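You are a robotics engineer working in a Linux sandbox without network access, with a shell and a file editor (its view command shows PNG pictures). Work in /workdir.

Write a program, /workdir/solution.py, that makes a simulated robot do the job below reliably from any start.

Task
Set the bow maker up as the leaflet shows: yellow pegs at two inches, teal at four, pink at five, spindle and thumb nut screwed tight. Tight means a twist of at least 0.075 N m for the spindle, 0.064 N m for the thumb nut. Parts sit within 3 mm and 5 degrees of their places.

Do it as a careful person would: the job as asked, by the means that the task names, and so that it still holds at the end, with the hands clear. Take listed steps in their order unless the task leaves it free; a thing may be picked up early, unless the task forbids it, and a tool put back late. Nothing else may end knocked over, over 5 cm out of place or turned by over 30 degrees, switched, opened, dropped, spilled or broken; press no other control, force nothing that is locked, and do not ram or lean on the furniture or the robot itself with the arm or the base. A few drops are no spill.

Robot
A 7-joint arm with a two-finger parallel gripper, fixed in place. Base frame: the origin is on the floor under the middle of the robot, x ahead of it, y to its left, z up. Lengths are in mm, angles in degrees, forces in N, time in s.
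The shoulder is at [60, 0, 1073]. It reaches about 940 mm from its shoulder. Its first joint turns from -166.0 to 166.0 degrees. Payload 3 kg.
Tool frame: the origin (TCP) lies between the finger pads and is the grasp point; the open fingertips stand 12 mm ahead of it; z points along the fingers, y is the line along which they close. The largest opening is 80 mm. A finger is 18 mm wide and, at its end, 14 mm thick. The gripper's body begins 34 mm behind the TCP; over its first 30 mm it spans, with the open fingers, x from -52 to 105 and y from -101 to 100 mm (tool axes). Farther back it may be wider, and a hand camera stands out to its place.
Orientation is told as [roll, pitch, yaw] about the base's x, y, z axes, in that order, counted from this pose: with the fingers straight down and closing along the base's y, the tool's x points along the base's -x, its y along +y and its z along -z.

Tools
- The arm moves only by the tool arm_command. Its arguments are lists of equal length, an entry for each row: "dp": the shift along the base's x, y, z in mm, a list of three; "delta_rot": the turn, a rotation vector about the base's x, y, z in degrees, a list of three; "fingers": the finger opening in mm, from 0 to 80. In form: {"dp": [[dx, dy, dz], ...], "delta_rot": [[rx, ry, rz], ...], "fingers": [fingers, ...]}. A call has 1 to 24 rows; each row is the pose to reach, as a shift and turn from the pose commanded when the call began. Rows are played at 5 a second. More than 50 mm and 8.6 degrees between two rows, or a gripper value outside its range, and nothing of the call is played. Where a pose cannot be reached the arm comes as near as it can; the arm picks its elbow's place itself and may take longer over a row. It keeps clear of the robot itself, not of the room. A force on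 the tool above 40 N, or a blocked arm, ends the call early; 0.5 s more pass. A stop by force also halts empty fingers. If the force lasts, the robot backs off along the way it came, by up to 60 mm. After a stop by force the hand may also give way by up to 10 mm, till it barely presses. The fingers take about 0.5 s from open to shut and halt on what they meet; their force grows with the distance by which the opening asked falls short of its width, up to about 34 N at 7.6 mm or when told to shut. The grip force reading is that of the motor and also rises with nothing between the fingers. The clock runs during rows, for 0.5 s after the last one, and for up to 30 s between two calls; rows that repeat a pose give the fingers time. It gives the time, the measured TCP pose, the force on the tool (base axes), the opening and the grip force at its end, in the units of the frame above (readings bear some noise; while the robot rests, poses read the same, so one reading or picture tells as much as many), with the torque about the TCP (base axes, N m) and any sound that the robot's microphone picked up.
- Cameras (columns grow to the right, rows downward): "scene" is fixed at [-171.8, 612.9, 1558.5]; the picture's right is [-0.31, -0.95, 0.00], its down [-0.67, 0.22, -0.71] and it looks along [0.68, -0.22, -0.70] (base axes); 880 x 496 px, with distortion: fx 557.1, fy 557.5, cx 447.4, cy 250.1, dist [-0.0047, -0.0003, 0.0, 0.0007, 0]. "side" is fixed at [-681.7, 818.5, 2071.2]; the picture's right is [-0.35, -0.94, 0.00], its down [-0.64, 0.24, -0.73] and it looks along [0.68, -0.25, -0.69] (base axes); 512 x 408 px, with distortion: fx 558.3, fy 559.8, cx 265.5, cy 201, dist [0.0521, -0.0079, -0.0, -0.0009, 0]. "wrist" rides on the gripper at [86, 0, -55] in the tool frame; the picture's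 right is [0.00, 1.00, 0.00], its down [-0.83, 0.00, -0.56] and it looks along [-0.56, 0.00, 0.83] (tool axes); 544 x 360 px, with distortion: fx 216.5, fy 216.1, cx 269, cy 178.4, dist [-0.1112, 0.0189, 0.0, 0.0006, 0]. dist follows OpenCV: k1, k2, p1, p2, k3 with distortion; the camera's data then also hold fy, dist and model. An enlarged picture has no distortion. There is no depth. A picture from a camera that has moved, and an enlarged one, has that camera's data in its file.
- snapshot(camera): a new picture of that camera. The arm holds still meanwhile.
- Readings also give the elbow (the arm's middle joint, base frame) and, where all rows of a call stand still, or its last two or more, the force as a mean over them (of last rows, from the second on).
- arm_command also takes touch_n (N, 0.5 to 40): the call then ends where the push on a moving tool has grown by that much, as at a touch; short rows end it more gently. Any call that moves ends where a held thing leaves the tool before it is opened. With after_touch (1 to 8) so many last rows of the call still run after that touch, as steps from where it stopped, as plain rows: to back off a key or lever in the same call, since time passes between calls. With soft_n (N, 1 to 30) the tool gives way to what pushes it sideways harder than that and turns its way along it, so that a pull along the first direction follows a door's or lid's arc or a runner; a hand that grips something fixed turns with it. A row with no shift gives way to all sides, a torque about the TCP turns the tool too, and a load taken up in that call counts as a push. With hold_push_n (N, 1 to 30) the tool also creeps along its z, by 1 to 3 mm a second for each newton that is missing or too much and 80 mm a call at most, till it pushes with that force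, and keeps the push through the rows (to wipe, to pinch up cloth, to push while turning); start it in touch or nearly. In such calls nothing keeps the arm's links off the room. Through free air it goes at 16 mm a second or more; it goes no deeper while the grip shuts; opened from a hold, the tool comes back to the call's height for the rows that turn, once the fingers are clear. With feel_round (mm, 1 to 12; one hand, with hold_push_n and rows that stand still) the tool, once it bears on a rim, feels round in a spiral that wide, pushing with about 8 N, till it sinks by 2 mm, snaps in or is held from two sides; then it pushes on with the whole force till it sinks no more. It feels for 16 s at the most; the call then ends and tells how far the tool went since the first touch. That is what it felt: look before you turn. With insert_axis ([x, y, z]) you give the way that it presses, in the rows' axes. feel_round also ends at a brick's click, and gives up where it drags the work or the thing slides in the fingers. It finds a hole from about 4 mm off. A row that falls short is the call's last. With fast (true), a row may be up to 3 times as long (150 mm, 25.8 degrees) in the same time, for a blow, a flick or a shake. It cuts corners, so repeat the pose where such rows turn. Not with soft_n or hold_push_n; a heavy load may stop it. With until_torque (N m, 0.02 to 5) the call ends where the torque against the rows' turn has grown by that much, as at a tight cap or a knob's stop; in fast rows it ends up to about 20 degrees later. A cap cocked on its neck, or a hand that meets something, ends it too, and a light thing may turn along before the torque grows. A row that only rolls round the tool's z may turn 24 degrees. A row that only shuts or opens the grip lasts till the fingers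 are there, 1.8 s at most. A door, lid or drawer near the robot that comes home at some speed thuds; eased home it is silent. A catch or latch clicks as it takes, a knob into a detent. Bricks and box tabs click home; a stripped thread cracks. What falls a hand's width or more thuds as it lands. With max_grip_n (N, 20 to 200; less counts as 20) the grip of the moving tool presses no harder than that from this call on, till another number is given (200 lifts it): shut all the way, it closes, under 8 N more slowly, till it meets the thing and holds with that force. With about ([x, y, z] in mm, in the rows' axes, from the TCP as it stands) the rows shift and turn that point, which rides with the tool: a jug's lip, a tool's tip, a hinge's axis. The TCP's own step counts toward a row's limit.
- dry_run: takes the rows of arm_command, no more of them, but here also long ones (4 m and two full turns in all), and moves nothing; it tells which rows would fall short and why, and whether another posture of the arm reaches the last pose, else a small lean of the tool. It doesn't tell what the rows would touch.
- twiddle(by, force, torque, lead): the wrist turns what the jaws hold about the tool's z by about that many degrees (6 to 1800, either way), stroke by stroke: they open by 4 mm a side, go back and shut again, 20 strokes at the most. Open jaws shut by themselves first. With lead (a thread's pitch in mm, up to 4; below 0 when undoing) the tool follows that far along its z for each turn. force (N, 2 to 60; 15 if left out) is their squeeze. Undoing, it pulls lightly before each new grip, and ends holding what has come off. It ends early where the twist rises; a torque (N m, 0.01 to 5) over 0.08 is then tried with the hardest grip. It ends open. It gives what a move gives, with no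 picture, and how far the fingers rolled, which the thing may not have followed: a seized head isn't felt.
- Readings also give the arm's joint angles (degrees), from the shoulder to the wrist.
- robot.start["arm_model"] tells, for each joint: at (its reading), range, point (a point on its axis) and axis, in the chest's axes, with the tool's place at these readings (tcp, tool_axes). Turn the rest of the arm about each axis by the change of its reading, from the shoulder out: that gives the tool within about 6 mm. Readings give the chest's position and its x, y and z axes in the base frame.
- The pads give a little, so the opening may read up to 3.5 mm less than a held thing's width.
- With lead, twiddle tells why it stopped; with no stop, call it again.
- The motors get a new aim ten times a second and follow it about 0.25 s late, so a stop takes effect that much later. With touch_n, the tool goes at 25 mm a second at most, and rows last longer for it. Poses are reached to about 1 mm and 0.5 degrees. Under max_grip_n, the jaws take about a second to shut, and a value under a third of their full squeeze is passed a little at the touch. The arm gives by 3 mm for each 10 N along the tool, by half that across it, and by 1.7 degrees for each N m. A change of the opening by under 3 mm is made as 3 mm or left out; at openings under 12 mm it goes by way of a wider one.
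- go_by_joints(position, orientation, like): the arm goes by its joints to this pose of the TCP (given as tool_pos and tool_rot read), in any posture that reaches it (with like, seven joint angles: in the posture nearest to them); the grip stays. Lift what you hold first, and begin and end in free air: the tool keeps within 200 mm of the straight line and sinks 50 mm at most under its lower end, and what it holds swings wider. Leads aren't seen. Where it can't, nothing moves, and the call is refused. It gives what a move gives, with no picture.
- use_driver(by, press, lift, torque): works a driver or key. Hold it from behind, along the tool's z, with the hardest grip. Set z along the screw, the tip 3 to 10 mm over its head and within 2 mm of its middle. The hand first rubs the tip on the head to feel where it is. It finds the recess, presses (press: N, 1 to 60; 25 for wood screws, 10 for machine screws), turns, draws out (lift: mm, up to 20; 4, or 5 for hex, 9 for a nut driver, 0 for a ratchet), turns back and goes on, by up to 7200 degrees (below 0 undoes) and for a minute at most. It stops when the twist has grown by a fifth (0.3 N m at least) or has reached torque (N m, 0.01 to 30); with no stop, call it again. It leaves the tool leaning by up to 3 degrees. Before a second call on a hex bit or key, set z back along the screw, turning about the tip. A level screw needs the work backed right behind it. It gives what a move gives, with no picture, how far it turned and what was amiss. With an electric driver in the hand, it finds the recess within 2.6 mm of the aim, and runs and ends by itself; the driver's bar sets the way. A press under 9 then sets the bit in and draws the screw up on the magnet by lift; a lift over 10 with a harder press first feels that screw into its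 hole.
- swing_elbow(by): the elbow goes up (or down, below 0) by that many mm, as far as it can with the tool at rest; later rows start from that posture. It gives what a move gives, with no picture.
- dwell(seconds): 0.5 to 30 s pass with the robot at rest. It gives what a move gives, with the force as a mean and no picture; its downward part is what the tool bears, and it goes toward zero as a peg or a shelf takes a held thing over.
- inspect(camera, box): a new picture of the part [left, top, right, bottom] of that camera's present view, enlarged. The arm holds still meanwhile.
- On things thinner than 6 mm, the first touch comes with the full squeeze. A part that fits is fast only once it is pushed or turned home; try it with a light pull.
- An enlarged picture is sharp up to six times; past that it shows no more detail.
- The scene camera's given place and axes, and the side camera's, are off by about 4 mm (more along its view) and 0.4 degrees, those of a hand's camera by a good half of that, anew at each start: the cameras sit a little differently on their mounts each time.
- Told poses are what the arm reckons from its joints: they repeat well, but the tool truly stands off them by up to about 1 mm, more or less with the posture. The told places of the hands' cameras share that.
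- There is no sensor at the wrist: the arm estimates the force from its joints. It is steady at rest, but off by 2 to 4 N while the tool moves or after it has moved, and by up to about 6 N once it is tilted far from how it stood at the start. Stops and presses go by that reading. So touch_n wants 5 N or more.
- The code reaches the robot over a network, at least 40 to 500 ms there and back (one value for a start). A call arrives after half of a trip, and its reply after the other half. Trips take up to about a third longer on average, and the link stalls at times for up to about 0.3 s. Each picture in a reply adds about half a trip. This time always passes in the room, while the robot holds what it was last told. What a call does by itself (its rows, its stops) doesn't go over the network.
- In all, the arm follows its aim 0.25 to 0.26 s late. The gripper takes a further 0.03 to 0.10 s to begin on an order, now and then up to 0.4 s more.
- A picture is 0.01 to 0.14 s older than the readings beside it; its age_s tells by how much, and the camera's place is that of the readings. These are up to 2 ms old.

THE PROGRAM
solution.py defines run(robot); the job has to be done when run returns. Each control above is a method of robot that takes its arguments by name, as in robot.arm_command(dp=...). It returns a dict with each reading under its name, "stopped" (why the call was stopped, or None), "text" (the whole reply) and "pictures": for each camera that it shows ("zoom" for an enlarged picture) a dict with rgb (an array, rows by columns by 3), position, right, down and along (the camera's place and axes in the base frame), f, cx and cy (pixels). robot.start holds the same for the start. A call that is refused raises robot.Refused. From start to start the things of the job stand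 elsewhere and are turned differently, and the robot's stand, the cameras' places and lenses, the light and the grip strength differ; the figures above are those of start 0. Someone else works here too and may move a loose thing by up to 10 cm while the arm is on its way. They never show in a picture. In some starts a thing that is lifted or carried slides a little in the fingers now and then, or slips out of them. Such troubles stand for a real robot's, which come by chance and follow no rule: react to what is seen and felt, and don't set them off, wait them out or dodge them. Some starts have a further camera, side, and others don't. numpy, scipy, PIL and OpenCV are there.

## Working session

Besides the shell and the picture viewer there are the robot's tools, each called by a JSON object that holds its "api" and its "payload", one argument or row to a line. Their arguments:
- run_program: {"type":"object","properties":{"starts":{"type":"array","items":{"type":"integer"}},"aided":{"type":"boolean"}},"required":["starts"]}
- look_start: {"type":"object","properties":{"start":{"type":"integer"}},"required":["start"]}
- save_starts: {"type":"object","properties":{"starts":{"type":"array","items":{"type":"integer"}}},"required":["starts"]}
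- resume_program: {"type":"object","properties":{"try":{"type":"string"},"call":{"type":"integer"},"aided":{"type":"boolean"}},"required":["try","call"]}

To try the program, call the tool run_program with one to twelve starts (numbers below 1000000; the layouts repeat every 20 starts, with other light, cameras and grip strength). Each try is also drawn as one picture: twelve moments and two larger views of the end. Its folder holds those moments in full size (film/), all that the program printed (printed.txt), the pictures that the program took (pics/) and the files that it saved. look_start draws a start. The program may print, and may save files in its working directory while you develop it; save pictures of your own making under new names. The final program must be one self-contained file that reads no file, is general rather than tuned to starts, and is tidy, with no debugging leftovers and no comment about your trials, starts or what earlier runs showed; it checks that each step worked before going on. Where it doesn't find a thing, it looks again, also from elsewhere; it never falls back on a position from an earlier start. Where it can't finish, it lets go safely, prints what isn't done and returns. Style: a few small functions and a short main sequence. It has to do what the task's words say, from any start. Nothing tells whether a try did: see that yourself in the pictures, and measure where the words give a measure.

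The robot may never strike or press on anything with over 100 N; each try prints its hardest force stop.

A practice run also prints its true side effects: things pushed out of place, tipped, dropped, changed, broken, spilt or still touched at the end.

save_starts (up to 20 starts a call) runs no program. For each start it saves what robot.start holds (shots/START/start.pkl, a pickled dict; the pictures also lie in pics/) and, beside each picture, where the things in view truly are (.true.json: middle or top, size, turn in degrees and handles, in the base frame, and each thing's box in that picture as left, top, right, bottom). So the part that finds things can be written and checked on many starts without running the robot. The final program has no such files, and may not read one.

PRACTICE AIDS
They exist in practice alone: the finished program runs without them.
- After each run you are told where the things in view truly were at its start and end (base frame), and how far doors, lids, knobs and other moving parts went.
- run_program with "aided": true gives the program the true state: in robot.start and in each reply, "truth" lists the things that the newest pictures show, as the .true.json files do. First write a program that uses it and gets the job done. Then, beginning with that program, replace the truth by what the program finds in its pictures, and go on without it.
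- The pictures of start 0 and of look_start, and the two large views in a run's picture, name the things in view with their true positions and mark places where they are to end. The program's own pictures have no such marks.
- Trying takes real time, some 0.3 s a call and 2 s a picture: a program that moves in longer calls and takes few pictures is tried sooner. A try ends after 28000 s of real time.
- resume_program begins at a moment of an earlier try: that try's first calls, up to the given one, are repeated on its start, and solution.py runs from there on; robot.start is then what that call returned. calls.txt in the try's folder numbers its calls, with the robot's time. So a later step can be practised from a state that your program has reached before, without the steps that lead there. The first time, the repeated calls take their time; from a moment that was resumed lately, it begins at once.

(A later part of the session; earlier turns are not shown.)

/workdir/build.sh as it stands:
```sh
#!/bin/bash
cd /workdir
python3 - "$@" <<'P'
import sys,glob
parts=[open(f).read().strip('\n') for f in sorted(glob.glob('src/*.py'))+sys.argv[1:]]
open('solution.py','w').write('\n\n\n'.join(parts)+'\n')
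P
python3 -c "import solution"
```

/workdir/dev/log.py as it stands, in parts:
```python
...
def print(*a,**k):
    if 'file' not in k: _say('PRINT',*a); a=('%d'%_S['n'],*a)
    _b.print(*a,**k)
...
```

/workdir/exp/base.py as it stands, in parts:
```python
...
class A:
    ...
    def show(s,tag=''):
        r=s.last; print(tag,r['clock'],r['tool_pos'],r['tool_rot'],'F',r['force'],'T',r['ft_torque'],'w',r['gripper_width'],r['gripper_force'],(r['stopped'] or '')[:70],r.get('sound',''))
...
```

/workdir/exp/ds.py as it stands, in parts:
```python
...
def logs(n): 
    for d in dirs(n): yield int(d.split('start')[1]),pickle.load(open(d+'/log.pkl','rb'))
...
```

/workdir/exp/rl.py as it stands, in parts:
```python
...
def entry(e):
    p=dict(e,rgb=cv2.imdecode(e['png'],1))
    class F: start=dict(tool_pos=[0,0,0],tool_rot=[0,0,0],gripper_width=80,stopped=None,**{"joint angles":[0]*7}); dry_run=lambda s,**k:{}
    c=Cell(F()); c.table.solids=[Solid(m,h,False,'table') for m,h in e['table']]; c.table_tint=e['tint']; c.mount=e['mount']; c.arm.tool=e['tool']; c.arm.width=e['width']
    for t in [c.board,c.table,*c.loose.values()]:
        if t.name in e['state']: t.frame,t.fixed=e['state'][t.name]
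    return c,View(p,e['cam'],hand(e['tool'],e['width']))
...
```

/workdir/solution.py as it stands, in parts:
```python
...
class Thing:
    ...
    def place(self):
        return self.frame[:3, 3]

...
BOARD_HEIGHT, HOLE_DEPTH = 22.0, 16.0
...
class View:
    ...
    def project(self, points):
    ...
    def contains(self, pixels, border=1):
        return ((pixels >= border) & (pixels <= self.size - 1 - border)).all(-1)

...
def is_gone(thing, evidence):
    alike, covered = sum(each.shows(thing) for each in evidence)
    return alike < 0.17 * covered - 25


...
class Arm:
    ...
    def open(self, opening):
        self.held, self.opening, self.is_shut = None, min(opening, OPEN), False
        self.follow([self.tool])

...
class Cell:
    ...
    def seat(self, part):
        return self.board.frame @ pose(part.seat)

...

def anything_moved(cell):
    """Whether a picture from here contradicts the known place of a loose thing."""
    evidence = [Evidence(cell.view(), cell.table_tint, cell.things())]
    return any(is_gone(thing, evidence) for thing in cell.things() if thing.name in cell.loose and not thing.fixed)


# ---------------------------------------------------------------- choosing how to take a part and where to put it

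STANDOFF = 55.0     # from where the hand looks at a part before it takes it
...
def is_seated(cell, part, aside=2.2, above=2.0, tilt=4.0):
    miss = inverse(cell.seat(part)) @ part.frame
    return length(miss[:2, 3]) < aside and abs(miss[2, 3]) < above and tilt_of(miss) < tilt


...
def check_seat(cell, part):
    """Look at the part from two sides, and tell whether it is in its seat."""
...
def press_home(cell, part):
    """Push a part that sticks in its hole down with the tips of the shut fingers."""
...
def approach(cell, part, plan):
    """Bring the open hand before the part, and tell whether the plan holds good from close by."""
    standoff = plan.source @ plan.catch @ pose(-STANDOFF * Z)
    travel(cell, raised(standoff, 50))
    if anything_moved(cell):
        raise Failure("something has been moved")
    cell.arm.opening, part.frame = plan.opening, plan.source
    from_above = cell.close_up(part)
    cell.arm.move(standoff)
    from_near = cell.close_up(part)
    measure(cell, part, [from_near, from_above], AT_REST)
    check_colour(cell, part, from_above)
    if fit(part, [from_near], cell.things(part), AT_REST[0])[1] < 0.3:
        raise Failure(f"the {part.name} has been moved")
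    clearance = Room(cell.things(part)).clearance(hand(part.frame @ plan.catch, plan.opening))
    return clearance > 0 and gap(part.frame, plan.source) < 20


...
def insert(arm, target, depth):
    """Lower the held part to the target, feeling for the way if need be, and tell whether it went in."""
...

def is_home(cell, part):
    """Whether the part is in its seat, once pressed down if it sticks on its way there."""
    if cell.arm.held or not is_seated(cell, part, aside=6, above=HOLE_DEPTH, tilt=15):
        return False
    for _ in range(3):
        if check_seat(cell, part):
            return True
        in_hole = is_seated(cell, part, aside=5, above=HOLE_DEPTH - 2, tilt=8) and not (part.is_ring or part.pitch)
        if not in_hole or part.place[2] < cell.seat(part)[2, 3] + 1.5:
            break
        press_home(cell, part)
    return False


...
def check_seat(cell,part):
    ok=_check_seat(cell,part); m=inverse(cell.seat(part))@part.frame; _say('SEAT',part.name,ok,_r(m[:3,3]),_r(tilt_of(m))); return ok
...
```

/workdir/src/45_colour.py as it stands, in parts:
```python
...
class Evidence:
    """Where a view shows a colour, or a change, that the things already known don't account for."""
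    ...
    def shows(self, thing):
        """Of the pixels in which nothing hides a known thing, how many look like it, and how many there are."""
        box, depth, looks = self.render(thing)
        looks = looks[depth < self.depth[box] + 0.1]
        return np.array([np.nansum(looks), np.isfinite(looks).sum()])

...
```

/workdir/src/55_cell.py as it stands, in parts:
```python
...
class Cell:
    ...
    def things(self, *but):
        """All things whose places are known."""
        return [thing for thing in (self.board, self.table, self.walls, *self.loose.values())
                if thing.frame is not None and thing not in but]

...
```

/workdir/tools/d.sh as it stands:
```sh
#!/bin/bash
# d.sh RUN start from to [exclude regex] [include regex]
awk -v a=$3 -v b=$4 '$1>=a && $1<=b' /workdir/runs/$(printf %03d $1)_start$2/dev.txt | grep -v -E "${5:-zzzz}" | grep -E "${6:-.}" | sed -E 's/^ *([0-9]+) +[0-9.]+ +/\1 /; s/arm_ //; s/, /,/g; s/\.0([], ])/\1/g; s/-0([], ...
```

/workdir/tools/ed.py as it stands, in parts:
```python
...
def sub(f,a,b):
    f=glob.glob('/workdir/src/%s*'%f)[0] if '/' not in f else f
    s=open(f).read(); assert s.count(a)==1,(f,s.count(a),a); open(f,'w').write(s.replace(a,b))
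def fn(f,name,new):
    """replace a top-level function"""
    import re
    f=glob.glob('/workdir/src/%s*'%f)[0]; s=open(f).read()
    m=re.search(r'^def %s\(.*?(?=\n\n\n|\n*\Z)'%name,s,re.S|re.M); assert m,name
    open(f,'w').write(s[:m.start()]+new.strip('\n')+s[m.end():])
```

```bash
cd /workdir && cat exp/rl.py && cat exp/c2.py && cat dev/log.py && cat tools/ed.py
```

```text
from ds import *
def entry(e):
    p=dict(e,rgb=cv2.imdecode(e['png'],1))
    class F: start=dict(tool_pos=[0,0,0],tool_rot=[0,0,0],gripper_width=80,stopped=None,**{"joint angles":[0]*7}); dry_run=lambda s,**k:{}
    c=Cell(F()); c.table.solids=[Solid(m,h,False,'table') for m,h in e['table']]; c.table_tint=e['tint']; c.mount=e['mount']; c.arm.tool=e['tool']; c.arm.width=e['width']
    for t in [c.board,c.table,*c.loose.values()]:
        if t.name in e['state']: t.frame,t.fixed=e['state'][t.name]
    return c,View(p,e['cam'],hand(e['tool'],e['width']))
if __name__=='__main__':
    import re
    ims=[]
    for s,L in logs(sys.argv[1]):
        for e in L:
            if re.search(sys.argv[2],e['tag']+'#%d#'%e['n']):
                c,v=entry(e); T=[]
                if 'part' in e: p=c.loose[e['part']]; T=[p.at(e['after'])]; O=c.things(p)
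                else: T=[t for t in c.things(c.table)]; O=[]
                ims.append(label(draw(v,T if len(sys.argv)<7 else [],O),'%d/%d %s'%(s,e['n'],e['tag'])))
    print(len(ims)); mont(ims[:24],sys.argv[3],int(sys.argv[4]),int(sys.argv[5]))
# c2.py RUN[:starts] : replay all surveys of a log with the present code, compare with truth
from rl import *
def truth_of(L,i):
    return L[i]['truth'] or []
def miss(p,T):
    mid=apply(p.frame,[0,0,29.5*(p.name=='spindle')]); xs=[x for x in T if x['name'].split()[-1]==p.name.split()[-1]]
    if not xs: return None
    x=min(xs,key=lambda x:length(mid-x['centre'])); t=tilt_of(p.frame); dt=abs(t-x['tilt'])
    if p.two_ended or p.is_ring: dt=min(dt,abs(180-t-x['tilt']))
    return np.round(mid-x['centre'],1),round(dt,1),x['tilt']
_w=weigh; SC={}
def weigh(c,t,*a,**k):
    r=_w(c,t,*a,**k); SC.setdefault(t.name,[]).append(round(max([x[0] for x in r],default=0),2)); return r
import ds; ds.weigh=weigh
if __name__=='__main__':
  for s,L in logs(sys.argv[1]):
    groups=[]; 
    for i,e in enumerate(L):
        if e['tag']!='survey': continue
        c,v=entry(e); first=length(apply(inverse(c.board.frame),e['tool'][:3,3])-apply(inverse(c.board.frame),over_board(c,*LOOKOUTS[0][0])[:3,3]))<5
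        if first: groups.append([])
        groups[-1].append((i,e))
    base=[]; last=None
    for g in groups:
        c,_=entry(g[0][1]); V=[entry(e)[1] for i,e in g][:8]; n=g[0][1]['n']
        lost=[t.name for t in c.loose.values() if t.frame is None]
        if base and (not lost or (len(sys.argv)>2 and str(n) not in sys.argv[2].split(','))): continue
        SC.clear(); t0=time.time(); ev=None; c.first_sight=base; ev=take_stock(c,V,c.loose.values()); first=not base
        base=base or [(x.view,x.tints,x.depth) for x in ev]; T=[x for i,e in g for x in e['truth'] or []]
        for p in c.parts:
            if p.fixed: continue
            m=None if p.frame is None else miss(p,T)
            if (p.name in lost and not first) or p.frame is None or (m and (length(m[0])>4 or m[1]>5)): print(s,n,len(V),p.name,'NONE' if p.frame is None else m,[float(x) for x in SC.get(p.name,[])],'%.0fs'%(time.time()-t0),flush=True)
# ======== development only
import pickle as _pk, time as _tm, traceback as _tb
_L=[]; _S=dict(clock=0,truth=None,n=0,cell=None)
def _say(*a): print('%4d %6.1f'%(_S['n'],_S['clock']),*a,file=_F)
def _r(v,k=1): return np.round(np.asarray(v,float),k).tolist()
class _Proxy:
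    def __init__(s,r): s._r=r; s.start=r.start; s.Refused=r.Refused
    def __getattr__(s,name):
        def call(**k):
            who='/'.join(f.name for f in _tb.extract_stack()[:-1] if f.name in _WHO)
            try: r=getattr(s._r,name)(**k)
            except s.Refused as e: _say(who,name,'REFUSED',str(e)[:200]); raise
            _S['n']+=1; _S['clock']=r.get('clock',_S['clock'])
            if r.get('truth'): _S['truth']=r['truth']
            if 'tool_pos' in r:
                err=''
                if name=='arm_command': err='err %s'%_r(np.array(r['tool_pos'])-_S['cell'].arm.tool[:3,3]-k['dp'][-1])
                _say('  ',who,name[:4],len(k.get('dp',())),r['tool_pos'],r['tool_rot'],err,'F',r['force'],'w',r['gripper_width'],'j',[round(r['joint angles'][i]) for i in (2,4,5,6)],r.get('fingers rolled',''),('STOP '+r['stopped'][:110]) if r['stopped'] else '',('SOUND '+str(r['sound'])) if r.get('sound') else '',*[l[:200] for l in r['text'].split('\n') if any(w in l for w in('out of reach','felt','feel'))])
            elif name=='dry_run' and r.get('would fall short'): _say('   dry_run short',str(r['would fall short'])[:120])
            return r
        return call
_WHO={'find_board','calibrate','survey','approach','push','take','put','travel','insert','start_thread','tighten','let_go','check_seat','press_home','withdraw','set_aside','lift','feel','open','shut','back_off'}
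def _keep(view,tag,**k):
    c=_S['cell']; p=dict(view.picture); p['png']=cv2.imencode('.png',p.pop('rgb'))[1]
    _L.append(dict(p,tag=tag,cam=view.frame,tool=view.hand.frame,width=c.arm.width,n=_S['n'],truth=_S['truth'],tint=c.table_tint,mount=c.mount,
      state={t.name:(t.frame,t.fixed) for t in c.things()},table=[(s.middle,s.half) for s in c.table.solids],**k))
_measure=measure
def measure(cell,part,views,doubts,axes=None):
    kind={id(AT_REST):'rest',id(IN_HAND):'hand',id(IN_PLACE):'place'}.get(id(doubts),'other'); before=part.frame
    [_keep(view,kind+' '+part.name,part=part.name,kind=kind,after=before) for view in views]; _S['fits']=[]
    try: _measure(cell,part,views,doubts,axes)
    finally:
        _L[-1]['after']=part.frame; A=(np.eye(4) if axes is None else axes)[:3,:3]; t=''
        if _S['truth']:
            mid=apply(part.frame,[0,0,29.5*(part.name=='spindle')]); e=min((mid-x['centre'] for x in _S['truth'] if x['name'].split()[-1]==part.name.split()[-1]),key=length,default=None)
            t='vs truth %s'%(None if e is None else _r(e))
        _say('MEASURE',kind,part.name,'d',_r((part.place-before[:3,3])@A),_r(turn_of(part.frame@inverse(before))@A),'q',_S['fits'][:1],max(_S['fits'],default=0),'#',int(np.argmax(_S['fits']+[0])),t)
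_fit=fit
def fit(*a,**k):
    f,q=_fit(*a,**k); _S.setdefault('fits',[]).append(round(float(q),2)); return f,q
_presence=presence
def presence(*a):
    q=_presence(*a); _S.setdefault('fits',[]).append('p%.2f'%q); return q
_check_seat=check_seat
def check_seat(cell,part):
    ok=_check_seat(cell,part); m=inverse(cell.seat(part))@part.frame; _say('SEAT',part.name,ok,_r(m[:3,3]),_r(tilt_of(m))); return ok
_line_up=line_up
def line_up(cell,part,target):
    aim=_line_up(cell,part,target); _say('AIM',_r(aim[:3,3]-target[:3,3],2),_S['fits'][-1]); return aim
_choose_move=choose_move
def choose_move(cell,part,**k):
    t=_tm.process_time(); plan=_choose_move(cell,part,**k); fin=plan.final; f=lambda T:'%d/%d'%(length(lean_and_roll(T)[0]),lean_and_roll(T)[1])
    _say('PLAN',part.name,'final' if fin else 'PUSH %s'%_r(plan.target[:3,3]-plan.source[:3,3]) if not plan.opening else 'bed' if is_lying(plan.target) else 'stand','SKEW %d'%length(turn_of(plan.catch@inverse(plan.grip))) if gap(plan.catch,plan.grip)>1 else 'END' if plan.opening and abs(plan.grip[2,1])>.9 else '','cost %.1f'%plan.cost,'grip',_r(plan.grip[:3,3]),f(plan.source@plan.catch),'>',f(plan.target@plan.grip),'%.1fs'%(_tm.process_time()-t)); return plan
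_take_stock=take_stock
def _vs(p):
    xs=[x for x in _S['truth'] or [] if x['name'].split()[-1]==p.name.split()[-1]]
    if not xs or not isinstance(p,Part): return ''
    mid=apply(p.frame,[0,0,29.5*(p.name=='spindle')]); x=min(xs,key=lambda x:length(mid-x['centre'])); return 'off %.0f tilt %d/%d'%(length(mid-x['centre']),tilt_of(p.frame),x['tilt'])
def take_stock(cell,views,wanted):
    for v in views[-4:]: _keep(v,'survey')
    old={n:t.frame for n,t in cell.loose.items()}; t0=_tm.process_time(); ev=_take_stock(cell,views,wanted)
    d={t.name:None if t.frame is None else (_r(apply(inverse(cell.board.frame),t.place),0),_vs(t)) for t in wanted if t.frame is None or (old[t.name] is None and cell.first_sight) or (old[t.name] is not None and length(old[t.name][:3,3]-t.place)>3)}
    if d: _say('STOCK',d,'%.0fs'%(_tm.process_time()-t0))
    return ev
_view=Cell.view
def _v(self,points=None):
    v=_view(self,points)
    if _tb.extract_stack()[-2].name=='anything_moved': _keep(v,'wide')
    return v
Cell.view=_v
_init=Cell.__init__
def _i(self,robot): _S['cell']=self; _init(self,robot)
Cell.__init__=_i
import builtins as _b
def print(*a,**k):
    if 'file' not in k: _say('PRINT',*a); a=('%d'%_S['n'],*a)
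    _b.print(*a,**k)
def _judge(robot):
    c=_S['cell']; T=robot.snapshot(camera='wrist').get('truth')
    if not T: return
    bad=[]; worst=np.zeros(2)
    for p in c.parts:
        xs=[x for x in T if x['name'].split()[-1]==p.name.split()[-1]]
        if p.name.endswith('peg'):
            if len(xs)==6: k=list(PEG_INCHES).index(p.name.split()[1]); xs=xs[2*k:2*k+2]
            else: bad.append('pegs?')
        if not xs: bad.append(p.name+'?'); continue
        want=apply(c.seat(p),[0,0,29.5*(p.name=='spindle')]); x=min(xs,key=lambda x:length(want-x['centre'])); m=[length(want-x['centre']),min(x['tilt'],180-x['tilt']) if p.two_ended else x['tilt']]
        worst=np.maximum(worst,m)
        if m[0]>2.5 or m[1]>3: bad.append((p.name,_r(x['centre']-want),x['tilt']))
    print('JUDGE',_r(worst),bad)
_run=run
def run(robot):
    global _F
    _F=open('dev.txt','w',buffering=1)
    try: _run(_Proxy(robot)); _judge(robot)
    finally: _pk.dump(_L,open('log.pkl','wb')); _say('END cpu',round(_tm.process_time()))
import glob
def sub(f,a,b):
    f=glob.glob('/workdir/src/%s*'%f)[0] if '/' not in f else f
    s=open(f).read(); assert s.count(a)==1,(f,s.count(a),a); open(f,'w').write(s.replace(a,b))
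def fn(f,name,new):
    """replace a top-level function"""
    import re
    f=glob.glob('/workdir/src/%s*'%f)[0]; s=open(f).read()
    m=re.search(r'^def %s\(.*?(?=\n\n\n|\n*\Z)'%name,s,re.S|re.M); assert m,name
    open(f,'w').write(s[:m.start()]+new.strip('\n')+s[m.end():])
```

```bash
cd /workdir && grep -h -E 'SEAT' runs/02[56]_start*/dev.txt | sed -E 's/^ *[0-9]+ +[0-9.]+ SEAT //' | python3 -c "
import sys,re,collections
R=collections.defaultdict(list)
for l in sys.stdin:
    m=re.match(r'(.*) (True|False) \[(.*)\] (.*)',l.strip())
    if m:
        n=m[1].split()[-1]; v=[float(x) for x in m[3].split(',')]
        R[n].append((v[2],round((v[0]**2+v[1]**2)**.5,1),float(m[4]),m[2]))
for n,r in R.items():
    print(n,len(r),'z',sorted(x[0] for x in r)[:2],sorted(x[0] for x in r)[-5:],'aside',sorted(x[1] for x in r)[-3:],'tilt',sorted(x[2] for x in r)[-3:],'false',sum(x[3]=='False' for x in r))
"; grep -E 'dowel' runs/026_start75/dev.txt | grep -E 'SEAT|MEASURE place|JUDGE' | cut -c1-300
```

```text
spindle 12 z [-0.3, -0.2] [0.2, 0.3, 0.5, 0.7, 1.3] aside [0.3, 0.3, 0.4] tilt [0.2, 0.2, 0.4] false 0
washer 12 z [0.0, 0.1] [0.2, 0.2, 0.2, 0.4, 0.4] aside [0.5, 0.5, 0.7] tilt [0.2, 0.3, 0.5] false 0
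reel 12 z [0.2, 0.2] [0.4, 0.6, 0.6, 0.7, 0.7] aside [0.7, 0.7, 0.7] tilt [0.9, 0.9, 0.9] false 0
disc 12 z [-0.4, -0.3] [0.1, 0.2, 0.2, 0.5, 0.9] aside [0.7, 0.7, 0.8] tilt [0.7, 0.7, 0.8] false 0
nut 12 z [-0.4, -0.3] [0.1, 0.1, 0.3, 0.6, 0.7] aside [0.3, 0.3, 0.4] tilt [0.4, 0.4, 0.5] false 0
guide 12 z [-0.1, 0.0] [0.1, 0.2, 0.3, 0.5, 0.5] aside [0.8, 0.8, 1.0] tilt [0.3, 0.3, 1.1] false 0
dowel 33 z [-0.7, -0.4] [9.5, 10.4, 10.7, 10.9, 11.0] aside [3.5, 3.5, 3.7] tilt [3.8, 3.9, 4.1] false 9
peg 72 z [-0.5, -0.5] [0.4, 0.4, 0.4, 0.5, 0.7] aside [0.8, 0.9, 0.9] tilt [0.4, 0.4, 0.5] false 0
 364  856.4 MEASURE place far dowel d [0.1, 0.2, -0.5] [-0.0, -0.5, -0.0] q [0.88] 0.88 # 0 vs truth [0.5, 0.1, -0.5]
 364  856.4 SEAT far dowel True [-0.1, 0.1, -0.2] 0.5
 393  896.5 MEASURE place near dowel d [0.3, 0.4, 2.0] [-0.3, -0.2, 0.0] q [0.85] 0.87 # 3 vs truth [-0.1, 0.4, -0.0]
 393  896.5 SEAT near dowel True [-0.1, 0.4, 1.9] 0.4
```

```bash
cd /workdir && grep -E 'SEAT.*dowel' runs/02[56]_start*/dev.txt | sed -E 's/runs\///; s/\/dev.txt: */ /' | cut -c1-120; W=200 tools/d.sh 26 75 376 393 dry_run
```

```text
025_start51 385  880.6 SEAT far dowel True [0.0, 0.4, -0.3] 0.0
025_start51 415  920.8 SEAT near dowel False [-0.4, 0.5, 10.4] 0.4
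025_start51 428  937.5 SEAT near dowel True [-0.0, 1.1, -0.4] 0.9
025_start52 333  845.3 SEAT far dowel True [-0.3, -0.2, -0.0] 0.5
025_start52 362  891.8 SEAT near dowel False [-0.3, -0.1, 10.7] 0.4
025_start52 375  911.6 SEAT near dowel True [-0.1, 0.4, -0.2] 0.2
025_start54 381  917.9 SEAT far dowel True [-0.1, -0.1, -0.3] 0.4
025_start54 410  961.5 SEAT near dowel True [0.2, 0.2, -0.2] 0.3
025_start57 451  984.9 SEAT far dowel False [-0.3, 0.0, 3.5] 0.4
025_start57 464 1002.1 SEAT far dowel True [-0.2, 1.2, -0.1] 1.2
025_start57 495 1049.6 SEAT near dowel True [0.1, 0.1, -0.1] 0.3
025_start59 401  922.7 SEAT far dowel True [-0.5, -0.4, -0.4] 0.6
025_start59 430  960.3 SEAT near dowel True [0.3, -0.1, -0.7] 0.3
025_start61 334  828.7 SEAT far dowel True [0.2, 0.1, 0.3] 0.5
025_start61 363  868.4 SEAT near dowel True [0.1, -0.5, 0.2] 0.7
026_start60 332  818.3 SEAT far dowel False [-0.5, -0.5, 10.9] 0.4
026_start60 345  836.4 SEAT far dowel True [-0.5, -0.1, 0.2] 0.2
026_start60 374  875.7 SEAT near dowel True [-0.2, -0.5, 0.4] 0.8
026_start65 332  822.9 SEAT far dowel True [0.0, 0.2, -0.4] 0.2
026_start65 361  867.8 SEAT near dowel True [-0.3, -0.4, -0.2] 0.5
026_start66 327  840.7 SEAT far dowel False [0.4, 0.4, 11.0] 0.3
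026_start66 340  859.9 SEAT far dowel True [0.6, 0.5, -0.2] 0.3
026_start66 369  903.9 SEAT near dowel True [0.1, -0.3, 0.0] 0.4
026_start73 333  809.7 SEAT far dowel False [-0.9, 3.4, 6.0] 3.8
026_start73 346  825.9 SEAT far dowel False [-0.8, 3.6, 5.0] 4.1
026_start73 359  841.7 SEAT far dowel False [-0.7, 3.4, 4.8] 3.9
026_start73 393  883.6 SEAT far dowel True [0.1, 0.2, -0.2] 0.3
026_start73 421  920.9 SEAT near dowel True [-0.1, 0.0, -0.3] 0.6
026_start75 364  856.4 SEAT far dowel True [-0.1, 0.1, -0.2] 0.5
026_start75 393  896.5 SEAT near dowel True [-0.1, 0.4, 1.9] 0.4
026_start83 400  972.5 SEAT far dowel False [0.3, -0.6, 9.5] 1.0
026_start83 413  991.2 SEAT far dowel True [0.3, 0.7, 0.3] 0.4
026_start83 442 1035.9 SEAT near dowel True [0.1, -0.8, 0.7] 1.0
377 put/travel 3 [870.1,248.2,886.6] [-0.2,-29.7,28] err [0.6,0.4,-0.1] F [-0.8,0.1,-2.2] w 9.9 j [12,-6,26,-11]
378 put/travel 17 [649.2,335.3,886.3] [0,-29.7,45.3] err [0.1,-0.3,-0.4] F [-0.6,1.1,-3.4] w 9.9 j [22,-8,4,-15]
379 put/travel 2 [649.4,335.9,873.1] [0,-29.7,44.7] err [0.3,0.3,0.4] F [0.5,-0.9,-1.1] w 9.9 j [20,-8,3,-14]
380 MEASURE hand near dowel d [-0.6,-0.2,-0.2] [0,-0.1,-0.2] q [0.86] 0.87 # 1 vs truth [0.2,0.4,0.8]
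380 AIM [0.06,-0.07,0] 0.89
381 put 2 [648.1,334.8,863] [0,-29.7,45.3] err [-0.8,-0.6,-0.2] F [0.4,-0.1,-0.5] w 9.9 j [20,-8,2,-15]
382 put/insert/feel 5 [649.1,335.8,855.2] [0.2,-29.7,44.7] err [0.2,0.4,3] F [-0.7,-2.7,4.9] w 9.9 j [19,-8,1,-14]
383 put/insert/feel 11 [649.3,336,855.1] [0.2,-30,44.7] err [0.4,0.6,20.5] F [1.7,-2.5,0.3] w 9.9 j [20,-8,1,-14]  STOP touch@4 
384 put/insert/feel 14 [650.2,335.7,846] [0,-30,44.8] err [2.9,1.2,18.4] F [1.3,2,-0.1] w 9.9 j [19,-8,0,-14]  STOP touch@11 
385 put/insert 1 [649.1,335.8,845.9] [0.1,-29.6,45.1] err [0.2,0.4,-0.1] F [4.2,2.7,-2.4] w 9.9 j [19,-9,0,-15]
386 put/open 1 [648.8,335.8,845.9] [0.1,-29.6,45.2] err [-0.3,0,0] F [0.8,1.2,0.1] w 20 j [19,-9,0,-15]
387 put/back_off 4 [628.3,316.5,894.1] [0.4,-29.3,44.9] err [-1.4,0,0.4] F [1.4,-0.1,-1.9] w 20 j [26,-7,3,-16]
389 check_seat/check_seat/travel 11 [648.8,335.1,897.3] [-0.1,0,90.3] err [0.2,0,0.1] F [0,-1.3,-1.4] w 20 j [27,-20,52,-49]
392 check_seat/check_seat/travel 14 [648.8,335.4,897.2] [0,0.2,-0.1] err [0.2,0.3,0] F [1.4,-0.3,-1.3] w 20 j [10,-8,50,34]
393 MEASURE place near dowel d [0.3,0.4,2] [-0.3,-0.2,0] q [0.85] 0.87 # 3 vs truth [-0.1,0.4,0]
393 SEAT near dowel True [-0.1,0.4,1.9] 0.4
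```

```bash
cd /workdir/exp && cat > q3.py <<'EOF'
# margins of is_gone in the final survey
from rl import *
R={}
for s,L in logs(sys.argv[1]):
    E=[e for e in L if e['tag']=='survey'][-8:]
    c,_=entry(E[-1]); known=c.things(*(t for t in c.loose.values() if not t.fixed))
    ev=[Evidence(entry(e)[1],c.table_tint,known) for e in E]
    for t in c.parts:
        a,n=sum(x.shows(t) for x in ev)
        R.setdefault(t.name.replace('left ','').replace('right ','').replace('far ','').replace('near ',''),[]).append((round(float(a/max(n,1)),2),int(n),s))
for k in sorted(R): r=sorted(R[k]); print(k,r[:4])
EOF
timeout 280 python q3.py 25; timeout 280 python q3.py 26
```

```text
cork washer [(0.04, 5, 51), (0.04, 5, 57), (0.07, 3, 54), (0.1, 4, 61)]
dowel [(0.5, 3231, 59), (0.5, 3333, 51), (0.51, 3276, 54), (0.53, 3534, 51)]
pink peg [(0.45, 1488, 57), (0.49, 1505, 51), (0.49, 1680, 61), (0.52, 1483, 54)]
reel [(0.62, 7185, 51), (0.65, 7223, 52), (0.65, 7255, 59), (0.67, 7171, 54)]
ribbon guide [(0.53, 4896, 54), (0.54, 4876, 57), (0.56, 4855, 52), (0.56, 4886, 51)]
spindle [(0.1, 88, 52), (0.1, 90, 51), (0.1, 97, 61), (0.12, 85, 59)]
teal peg [(0.49, 1785, 57), (0.5, 1807, 51), (0.52, 1782, 54), (0.53, 1838, 61)]
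thumb nut [(0.71, 3008, 51), (0.72, 2920, 52), (0.72, 2987, 54), (0.73, 2976, 61)]
wooden disc [(0.46, 2434, 61), (0.47, 2390, 57), (0.52, 2446, 54), (0.53, 2379, 59)]
yellow peg [(0.53, 1934, 57), (0.58, 1818, 57), (0.61, 1833, 61), (0.62, 1794, 54)]
cork washer [(0.06, 5, 65), (0.06, 5, 66), (0.06, 5, 83), (0.1, 5, 73)]
dowel [(0.51, 3520, 65), (0.53, 3263, 60), (0.53, 3392, 75), (0.53, 3405, 83)]
pink peg [(0.49, 1508, 66), (0.49, 1760, 75), (0.52, 1704, 60), (0.53, 1459, 65)]
reel [(0.65, 7080, 65), (0.65, 7474, 75), (0.66, 7085, 73), (0.66, 7086, 83)]
ribbon guide [(0.57, 4799, 65), (0.57, 5056, 75), (0.58, 4875, 83), (0.59, 4869, 66)]
spindle [(0.09, 85, 65), (0.09, 93, 60), (0.09, 95, 75), (0.11, 92, 73)]
teal peg [(0.47, 2124, 75), (0.49, 1829, 66), (0.52, 1798, 60), (0.52, 1805, 73)]
thumb nut [(0.73, 2885, 65), (0.73, 2986, 60), (0.74, 2964, 83), (0.74, 2973, 75)]
wooden disc [(0.49, 2371, 65), (0.49, 2434, 75), (0.55, 2417, 83), (0.56, 2425, 60)]
yellow peg [(0.6, 1724, 65), (0.6, 1807, 60), (0.61, 1845, 66), (0.62, 1897, 60)]
```

```bash
cd /workdir && python3 - <<'EOF'
import sys; sys.path.insert(0,'tools')
from ed import *
fn('60','anything_moved','''
def anything_moved(cell):
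    """Whether a picture from here contradicts the known place of a loose thing that it should show."""
    view = cell.view()
    evidence = [Evidence(view, cell.table_tint, cell.things())]
    return any(view.contains(view.project(thing.place), 15) and is_gone(thing, evidence)
               for thing in cell.things() if thing.name in cell.loose and not thing.fixed)
''')
sub('80','''    if anything_moved(cell):
''','''    if len(cell.mishaps) < 4 and anything_moved(cell):      # beyond that, the survey just made is trusted
''')
fn('90','is_home','''
def is_home(cell, part):
    """Whether the part is in its seat, once pressed down if it sticks on its way there."""
    if cell.arm.held or not is_seated(cell, part, aside=6, above=HOLE_DEPTH, tilt=15):
        return False
    for _ in range(2):
        seated = check_seat(cell, part)
        in_hole = is_seated(cell, part, aside=5, above=HOLE_DEPTH - 2, tilt=8) and not (part.is_ring or part.pitch)
        if not in_hole or part.place[2] < cell.seat(part)[2, 3] + 1.3:
            return seated
        press_home(cell, part)
    return check_seat(cell, part)
''')
EOF
./build.sh && python3 -m py_compile solution.py && wc -l solution.py && awk 'length>120' solution.py; python3 -m pyflakes solution.py 2>&1 | head
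python3 - <<'EOF'
import ast,re
s=open('/workdir/solution.py').read(); t=ast.parse(s)
names=[n.name for n in ast.walk(t) if isinstance(n,(ast.FunctionDef,ast.ClassDef))]+[x.id for n in t.body if isinstance(n,ast.Assign) for x in ast.walk(n.targets[0]) if isinstance(x,ast.Name)]
print('unused',[n for n in names if len(re.findall(r'\b%s\b'%n,s))<2])
print(re.findall(r'.*(?:truth|open\(.*[\'"]|pickle).*',s))
EOF
cp -r src bak/src_027
```

```text
1710 solution.py
python3.13: No module named pyflakes
unused []
[]
```

{"api": "run_program", "payload": {
  "starts": [122,124,127,128,129,130]
}}

```text
start 122: the program ran to its end; ended at 1153 s after 589 calls; force stops 0; side effects: none; picture: runs/027_start122/film.png
truly, at the start (base frame, mm): tall dowel middle [772.0, 280.0, 799.0], turned -20.0 degrees; tall dowel middle [812.0, 266.0, 799.0], turned -20.0 degrees; loop peg middle [757.0, 239.0, 775.0], turned -20.0 degrees; loop peg middle [767.0, 142.0, 775.0], turned -20.0 degrees; loop peg middle [742.0, 197.0, 775.0], turned -20.0 degrees; loop peg middle [797.0, 224.0, 775.0], turned -20.0 degrees; loop peg middle [727.0, 156.0, 775.0], turned -20.0 degrees; loop peg middle [782.0, 183.0, 775.0], turned -20.0 degrees; ribbon guide middle [353.0, 647.0, 785.0], turned 45.0 degrees; cork washer middle [320.0, 615.0, 766.0], turned -45.0 degrees; dotted ribbon reel middle [720.0, 410.0, 760.0], turned 83.0 degrees; wooden disc middle [407.0, 392.0, 745.0], turned 80.0 degrees; spindle middle [399.0, 614.0, 750.0], turned -21.0 degrees; thumb nut middle [489.0, 310.0, 747.0], turned 139.0 degrees
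truly, at the end (base frame, mm): tall dowel middle [579.0, 406.0, 801.0], turned 0.0 degrees; tall dowel middle [593.0, 421.0, 801.0], turned 0.0 degrees; loop peg middle [550.0, 449.0, 777.0], turned 60.0 degrees; loop peg middle [621.0, 377.0, 777.0], turned -48.0 degrees; loop peg middle [513.0, 485.0, 777.0], turned -33.0 degrees; loop peg middle [657.0, 341.0, 777.0], turned -32.0 degrees; loop peg middle [496.0, 503.0, 777.0], turned 90.0 degrees; loop peg middle [675.0, 323.0, 777.0], turned -18.0 degrees; ribbon guide middle [468.0, 521.0, 787.0], turned -45.0 degrees; cork washer middle [432.0, 557.0, 776.0], turned -124.0 degrees; dotted ribbon reel middle [432.0, 557.0, 798.0], turned 107.0 degrees; wooden disc middle [432.0, 557.0, 823.0], turned 91.0 degrees; spindle middle [433.0, 557.0, 798.0], turned 155.0 degrees; thumb nut middle [433.0, 557.0, 838.0], turned -57.0 degrees
The bow maker is set up.

start 124: the program ran to its end; ended at 1241 s after 649 calls; force stops 0; side effects: none; picture: runs/027_start124/film.png
truly, at the start (base frame, mm): tall dowel middle [641.0, 200.0, 799.0], turned -49.0 degrees; tall dowel middle [669.0, 169.0, 799.0], turned -49.0 degrees; loop peg middle [608.0, 171.0, 775.0], turned -49.0 degrees; loop peg middle [569.0, 82.0, 775.0], turned -49.0 degrees; loop peg middle [575.0, 142.0, 775.0], turned -49.0 degrees; loop peg middle [635.0, 140.0, 775.0], turned -49.0 degrees; loop peg middle [541.0, 114.0, 775.0], turned -49.0 degrees; loop peg middle [602.0, 111.0, 775.0], turned -49.0 degrees; ribbon guide middle [250.0, 608.0, 785.0], turned 48.0 degrees; cork washer middle [219.0, 574.0, 766.0], turned -42.0 degrees; dotted ribbon reel middle [198.0, 472.0, 760.0], turned 123.0 degrees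; wooden disc middle [506.0, 464.0, 745.0], turned 118.0 degrees; spindle middle [172.0, 704.0, 750.0], turned -131.0 degrees; thumb nut middle [369.0, 348.0, 747.0], turned 73.0 degrees; leaflet middle [597.0, 543.0, 888.0], turned -46.0 degrees; spindle block middle [249.0, 607.0, 756.0], turned -42.0 degrees
truly, at the end (base frame, mm): tall dowel middle [472.0, 370.0, 801.0], turned -32.0 degrees; tall dowel middle [487.0, 385.0, 801.0], turned -11.0 degrees; loop peg middle [443.0, 413.0, 777.0], turned -30.0 degrees; loop peg middle [515.0, 342.0, 777.0], turned -49.0 degrees; loop peg middle [551.0, 306.0, 777.0], turned -44.0 degrees; loop peg middle [407.0, 449.0, 777.0], turned -43.0 degrees; loop peg middle [390.0, 467.0, 777.0], turned 59.0 degrees; loop peg middle [569.0, 288.0, 777.0], turned -44.0 degrees; ribbon guide middle [362.0, 486.0, 787.0], turned 135.0 degrees; cork washer middle [327.0, 522.0, 776.0], turned -168.0 degrees; dotted ribbon reel middle [327.0, 522.0, 798.0], turned 120.0 degrees; wooden disc middle [327.0, 522.0, 823.0], turned 128.0 degrees; spindle middle [327.0, 522.0, 798.0], turned 124.0 degrees; thumb nut middle [327.0, 522.0, 838.0], turned 75.0 degrees; leaflet middle [597.0, 543.0, 888.0], turned -46.0 degrees; peg block middle [605.0, 141.0, 748.0], turned -49.0 degrees
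the reel has been moved
The bow maker is set up.

start 127: the program ran to its end; ended at 1371 s after 597 calls; force stops 0; side effects: none; picture: runs/027_start127/film.png
truly, at the start (base frame, mm): tall dowel middle [708.0, 253.0, 799.0], turned -42.0 degrees; tall dowel middle [740.0, 225.0, 799.0], turned -42.0 degrees; loop peg middle [679.0, 220.0, 775.0], turned -42.0 degrees; loop peg middle [652.0, 126.0, 775.0], turned -42.0 degrees; loop peg middle [650.0, 187.0, 775.0], turned -42.0 degrees; loop peg middle [711.0, 192.0, 775.0], turned -42.0 degrees; loop peg middle [621.0, 154.0, 775.0], turned -42.0 degrees; loop peg middle [681.0, 159.0, 775.0], turned -42.0 degrees; ribbon guide middle [272.0, 662.0, 785.0], turned 25.0 degrees; cork washer middle [230.0, 642.0, 766.0], turned -65.0 degrees; dotted ribbon reel middle [450.0, 605.0, 760.0], turned 9.0 degrees; wooden disc middle [629.0, 456.0, 745.0], turned -59.0 degrees; spindle middle [541.0, 548.0, 750.0], turned 92.0 degrees; thumb nut middle [422.0, 355.0, 747.0], turned -170.0 degrees; spindle block middle [270.0, 661.0, 756.0], turned -65.0 degrees
truly, at the end (base frame, mm): tall dowel middle [507.0, 406.0, 801.0], turned -13.0 degrees; tall dowel middle [522.0, 420.0, 801.0], turned -12.0 degrees; loop peg middle [479.0, 449.0, 777.0], turned -30.0 degrees; loop peg middle [551.0, 377.0, 777.0], turned -48.0 degrees; loop peg middle [586.0, 341.0, 777.0], turned -31.0 degrees; loop peg middle [443.0, 485.0, 777.0], turned -34.0 degrees; loop peg middle [425.0, 503.0, 777.0], turned 77.0 degrees; loop peg middle [604.0, 323.0, 777.0], turned -29.0 degrees; ribbon guide middle [397.0, 522.0, 787.0], turned 135.0 degrees; cork washer middle [361.0, 557.0, 776.0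], turned -150.0 degrees; dotted ribbon reel middle [362.0, 557.0, 798.0], turned 8.0 degrees; wooden disc middle [362.0, 557.0, 823.0], turned -44.0 degrees; spindle middle [362.0, 557.0, 798.0], turned 144.0 degrees; thumb nut middle [362.0, 557.0, 837.0], turned 176.0 degrees
the spindle is not where it should be
The bow maker is set up.

start 128: the program ran to its end; ended at 1421 s after 642 calls; force stops 0; side effects: none; picture: runs/027_start128/film.png
truly, at the start (base frame, mm): tall dowel middle [626.0, 150.0, 799.0], turned -33.0 degrees; tall dowel middle [661.0, 128.0, 799.0], turned -33.0 degrees; loop peg middle [602.0, 114.0, 775.0], turned -33.0 degrees; loop peg middle [589.0, 17.0, 775.0], turned -33.0 degrees; loop peg middle [578.0, 77.0, 775.0], turned -33.0 degrees; loop peg middle [637.0, 91.0, 775.0], turned -33.0 degrees; loop peg middle [554.0, 40.0, 775.0], turned -33.0 degrees; loop peg middle [613.0, 54.0, 775.0], turned -33.0 degrees; ribbon guide middle [266.0, 560.0, 785.0], turned 26.0 degrees; cork washer middle [224.0, 540.0, 766.0], turned -64.0 degrees; dotted ribbon reel middle [622.0, 312.0, 760.0], turned -21.0 degrees; wooden disc middle [260.0, 306.0, 745.0], turned -85.0 degrees; spindle middle [507.0, 447.0, 750.0], turned -59.0 degrees; thumb nut middle [499.0, 122.0, 747.0], turned -78.0 degrees; peg block middle [607.0, 84.0, 748.0], turned -33.0 degrees
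truly, at the end (base frame, mm): tall dowel middle [471.0, 299.0, 801.0], turned -15.0 degrees; tall dowel middle [487.0, 314.0, 801.0], turned -15.0 degrees; loop peg middle [443.0, 343.0, 777.0], turned 60.0 degrees; loop peg middle [515.0, 271.0, 777.0], turned -46.0 degrees; loop peg middle [551.0, 235.0, 777.0], turned -33.0 degrees; loop peg middle [407.0, 379.0, 777.0], turned -34.0 degrees; loop peg middle [389.0, 397.0, 777.0], turned 90.0 degrees; loop peg middle [569.0, 217.0, 777.0], turned -30.0 degrees; ribbon guide middle [362.0, 416.0, 787.0], turned -45.0 degrees; cork washer middle [326.0, 451.0, 776.0], turned 175.0 degrees; dotted ribbon reel middle [327.0, 451.0, 798.0], turned 6.0 degrees; wooden disc middle [326.0, 451.0, 823.0], turned -88.0 degrees; spindle middle [327.0, 451.0, 798.0], turned 108.0 degrees; thumb nut middle [327.0, 451.0, 837.0], turned 82.0 degrees; leaflet middle [600.0, 501.0, 888.0], turned -45.0 degrees; peg block middle [608.0, 85.0, 748.0], turned -33.0 degrees
the arm stopped short: out of reach
the arm stopped short: out of reach
there is no clear way for the hand
The bow maker is set up.

start 129: the program ran to its end; ended at 1228 s after 577 calls; force stops 0; side effects: none; picture: runs/027_start129/film.png
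truly, at the start (base frame, mm): tall dowel middle [696.0, 280.0, 799.0], turned -24.0 degrees; tall dowel middle [734.0, 262.0, 799.0], turned -24.0 degrees; loop peg middle [678.0, 240.0, 775.0], turned -24.0 degrees; loop peg middle [680.0, 142.0, 775.0], turned -24.0 degrees; loop peg middle [660.0, 200.0, 775.0], turned -24.0 degrees; loop peg middle [716.0, 222.0, 775.0], turned -24.0 degrees; loop peg middle [641.0, 160.0, 775.0], turned -24.0 degrees; loop peg middle [698.0, 182.0, 775.0], turned -24.0 degrees; ribbon guide middle [239.0, 601.0, 785.0], turned 43.0 degrees; cork washer middle [205.0, 570.0, 766.0], turned -47.0 degrees; dotted ribbon reel middle [426.0, 223.0, 760.0], turned 122.0 degrees; wooden disc middle [561.0, 442.0, 745.0], turned -69.0 degrees; spindle middle [376.0, 687.0, 750.0], turned -144.0 degrees; thumb nut middle [498.0, 187.0, 747.0], turned -51.0 degrees; leaflet middle [635.0, 536.0, 888.0], turned -45.0 degrees; spindle block middle [237.0, 600.0, 756.0], turned -47.0 degrees
truly, at the end (base frame, mm): tall dowel middle [508.0, 335.0, 801.0], turned -15.0 degrees; tall dowel middle [522.0, 350.0, 801.0], turned -14.0 degrees; loop peg middle [479.0, 378.0, 777.0], turned 39.0 degrees; loop peg middle [550.0, 306.0, 777.0], turned -47.0 degrees; loop peg middle [443.0, 414.0, 777.0], turned -32.0 degrees; loop peg middle [586.0, 270.0, 777.0], turned -32.0 degrees; loop peg middle [425.0, 432.0, 777.0], turned 59.0 degrees; loop peg middle [605.0, 252.0, 777.0], turned -30.0 degrees; ribbon guide middle [397.0, 451.0, 787.0], turned 135.0 degrees; cork washer middle [362.0, 486.0, 776.0], turned -166.0 degrees; dotted ribbon reel middle [362.0, 486.0, 798.0], turned 151.0 degrees; wooden disc middle [362.0, 486.0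, 823.0], turned -54.0 degrees; spindle middle [362.0, 486.0, 798.0], turned 98.0 degrees; thumb nut middle [362.0, 486.0, 838.0], turned 100.0 degrees; leaflet middle [635.0, 536.0, 888.0], turned -45.0 degrees; peg block middle [688.0, 211.0, 748.0], turned -24.0 degrees
The bow maker is set up.

start 130: the program ran to its end; ended at 1136 s after 574 calls; force stops 0; side effects: none; picture: runs/027_start130/film.png
truly, at the start (base frame, mm): tall dowel middle [620.0, 232.0, 799.0], turned -27.0 degrees; tall dowel middle [657.0, 214.0, 799.0], turned -27.0 degrees; loop peg middle [600.0, 193.0, 775.0], turned -27.0 degrees; loop peg middle [598.0, 95.0, 775.0], turned -27.0 degrees; loop peg middle [581.0, 154.0, 775.0], turned -27.0 degrees; loop peg middle [638.0, 174.0, 775.0], turned -27.0 degrees; loop peg middle [561.0, 114.0, 775.0], turned -27.0 degrees; loop peg middle [618.0, 135.0, 775.0], turned -27.0 degrees; ribbon guide middle [257.0, 679.0, 785.0], turned 56.0 degrees; cork washer middle [231.0, 641.0, 766.0], turned -34.0 degrees; dotted ribbon reel middle [340.0, 305.0, 760.0], turned 18.0 degrees; wooden disc middle [421.0, 245.0, 745.0], turned 1.0 degrees; spindle middle [297.0, 578.0, 750.0], turned -19.0 degrees; thumb nut middle [463.0, 178.0, 747.0], turned -97.0 degrees; peg block middle [609.0, 164.0, 748.0], turned -27.0 degrees; leaflet middle [532.0, 623.0, 888.0], turned -45.0 degrees
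truly, at the end (base frame, mm): tall dowel middle [472.0, 370.0, 801.0], turned 0.0 degrees; tall dowel middle [486.0, 385.0, 801.0], turned 0.0 degrees; loop peg middle [443.0, 413.0, 777.0], turned 60.0 degrees; loop peg middle [515.0, 342.0, 777.0], turned -45.0 degrees; loop peg middle [551.0, 306.0, 777.0], turned -45.0 degrees; loop peg middle [408.0, 449.0, 777.0], turned 60.0 degrees; loop peg middle [389.0, 467.0, 777.0], turned 90.0 degrees; loop peg middle [569.0, 288.0, 777.0], turned -31.0 degrees; ribbon guide middle [362.0, 487.0, 787.0], turned 135.0 degrees; cork washer middle [327.0, 522.0, 776.0], turned -106.0 degrees; dotted ribbon reel middle [327.0, 522.0, 798.0], turned 33.0 degrees; wooden disc middle [326.0, 522.0, 823.0], turned 31.0 degrees; spindle middle [327.0, 522.0, 798.0], turned 11.0 degrees; thumb nut middle [327.0, 522.0, 837.0], turned 93.0 degrees; peg block middle [609.0, 164.0, 748.0], turned -27.0 degrees; leaflet middle [532.0, 623.0, 888.0], turned -45.0 degrees
The bow maker is set up.
```

```bash
cd /workdir; ls runs/027_start128; head -c 600 runs/027_start128/calls.txt; grep -n -i -E 'reach|short|stop|thud|sound' runs/027_start128/calls.txt | head -20; cat runs/027_start128/printed.txt | head
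```

```text
calls.txt
film
film.png
pics
printed.txt
solution.py
1 0.2 s snapshot
2 6.0 s arm_command
3 6.4 s snapshot
4 7.3 s dry_run
5 9.2 s arm_command
6 9.6 s inspect
7 10.3 s dry_run
8 14.0 s arm_command
9 14.5 s inspect
10 15.1 s dry_run
11 18.9 s arm_command
12 19.3 s inspect
13 20.0 s dry_run
14 23.9 s arm_command
15 24.3 s inspect
16 24.9 s dry_run
17 28.6 s arm_command
18 29.0 s inspect
19 29.6 s dry_run
20 31.3 s arm_command
21 31.7 s inspect
22 33.4 s dry_run
23 35.7 s arm_command
24 36.1 s snapshot
25 36.8 s dry_run
26 39.0 s arm_command
27 39.5 s snapshot
28 40.2 s dry_run
29 42.5 s arm_command
30 42.9 s snapshot
31 43.5 s dry_run
32 46.0 s arthe arm stopped short: out of reach
the arm stopped short: out of reach
there is no clear way for the hand
The bow maker is set up.
```

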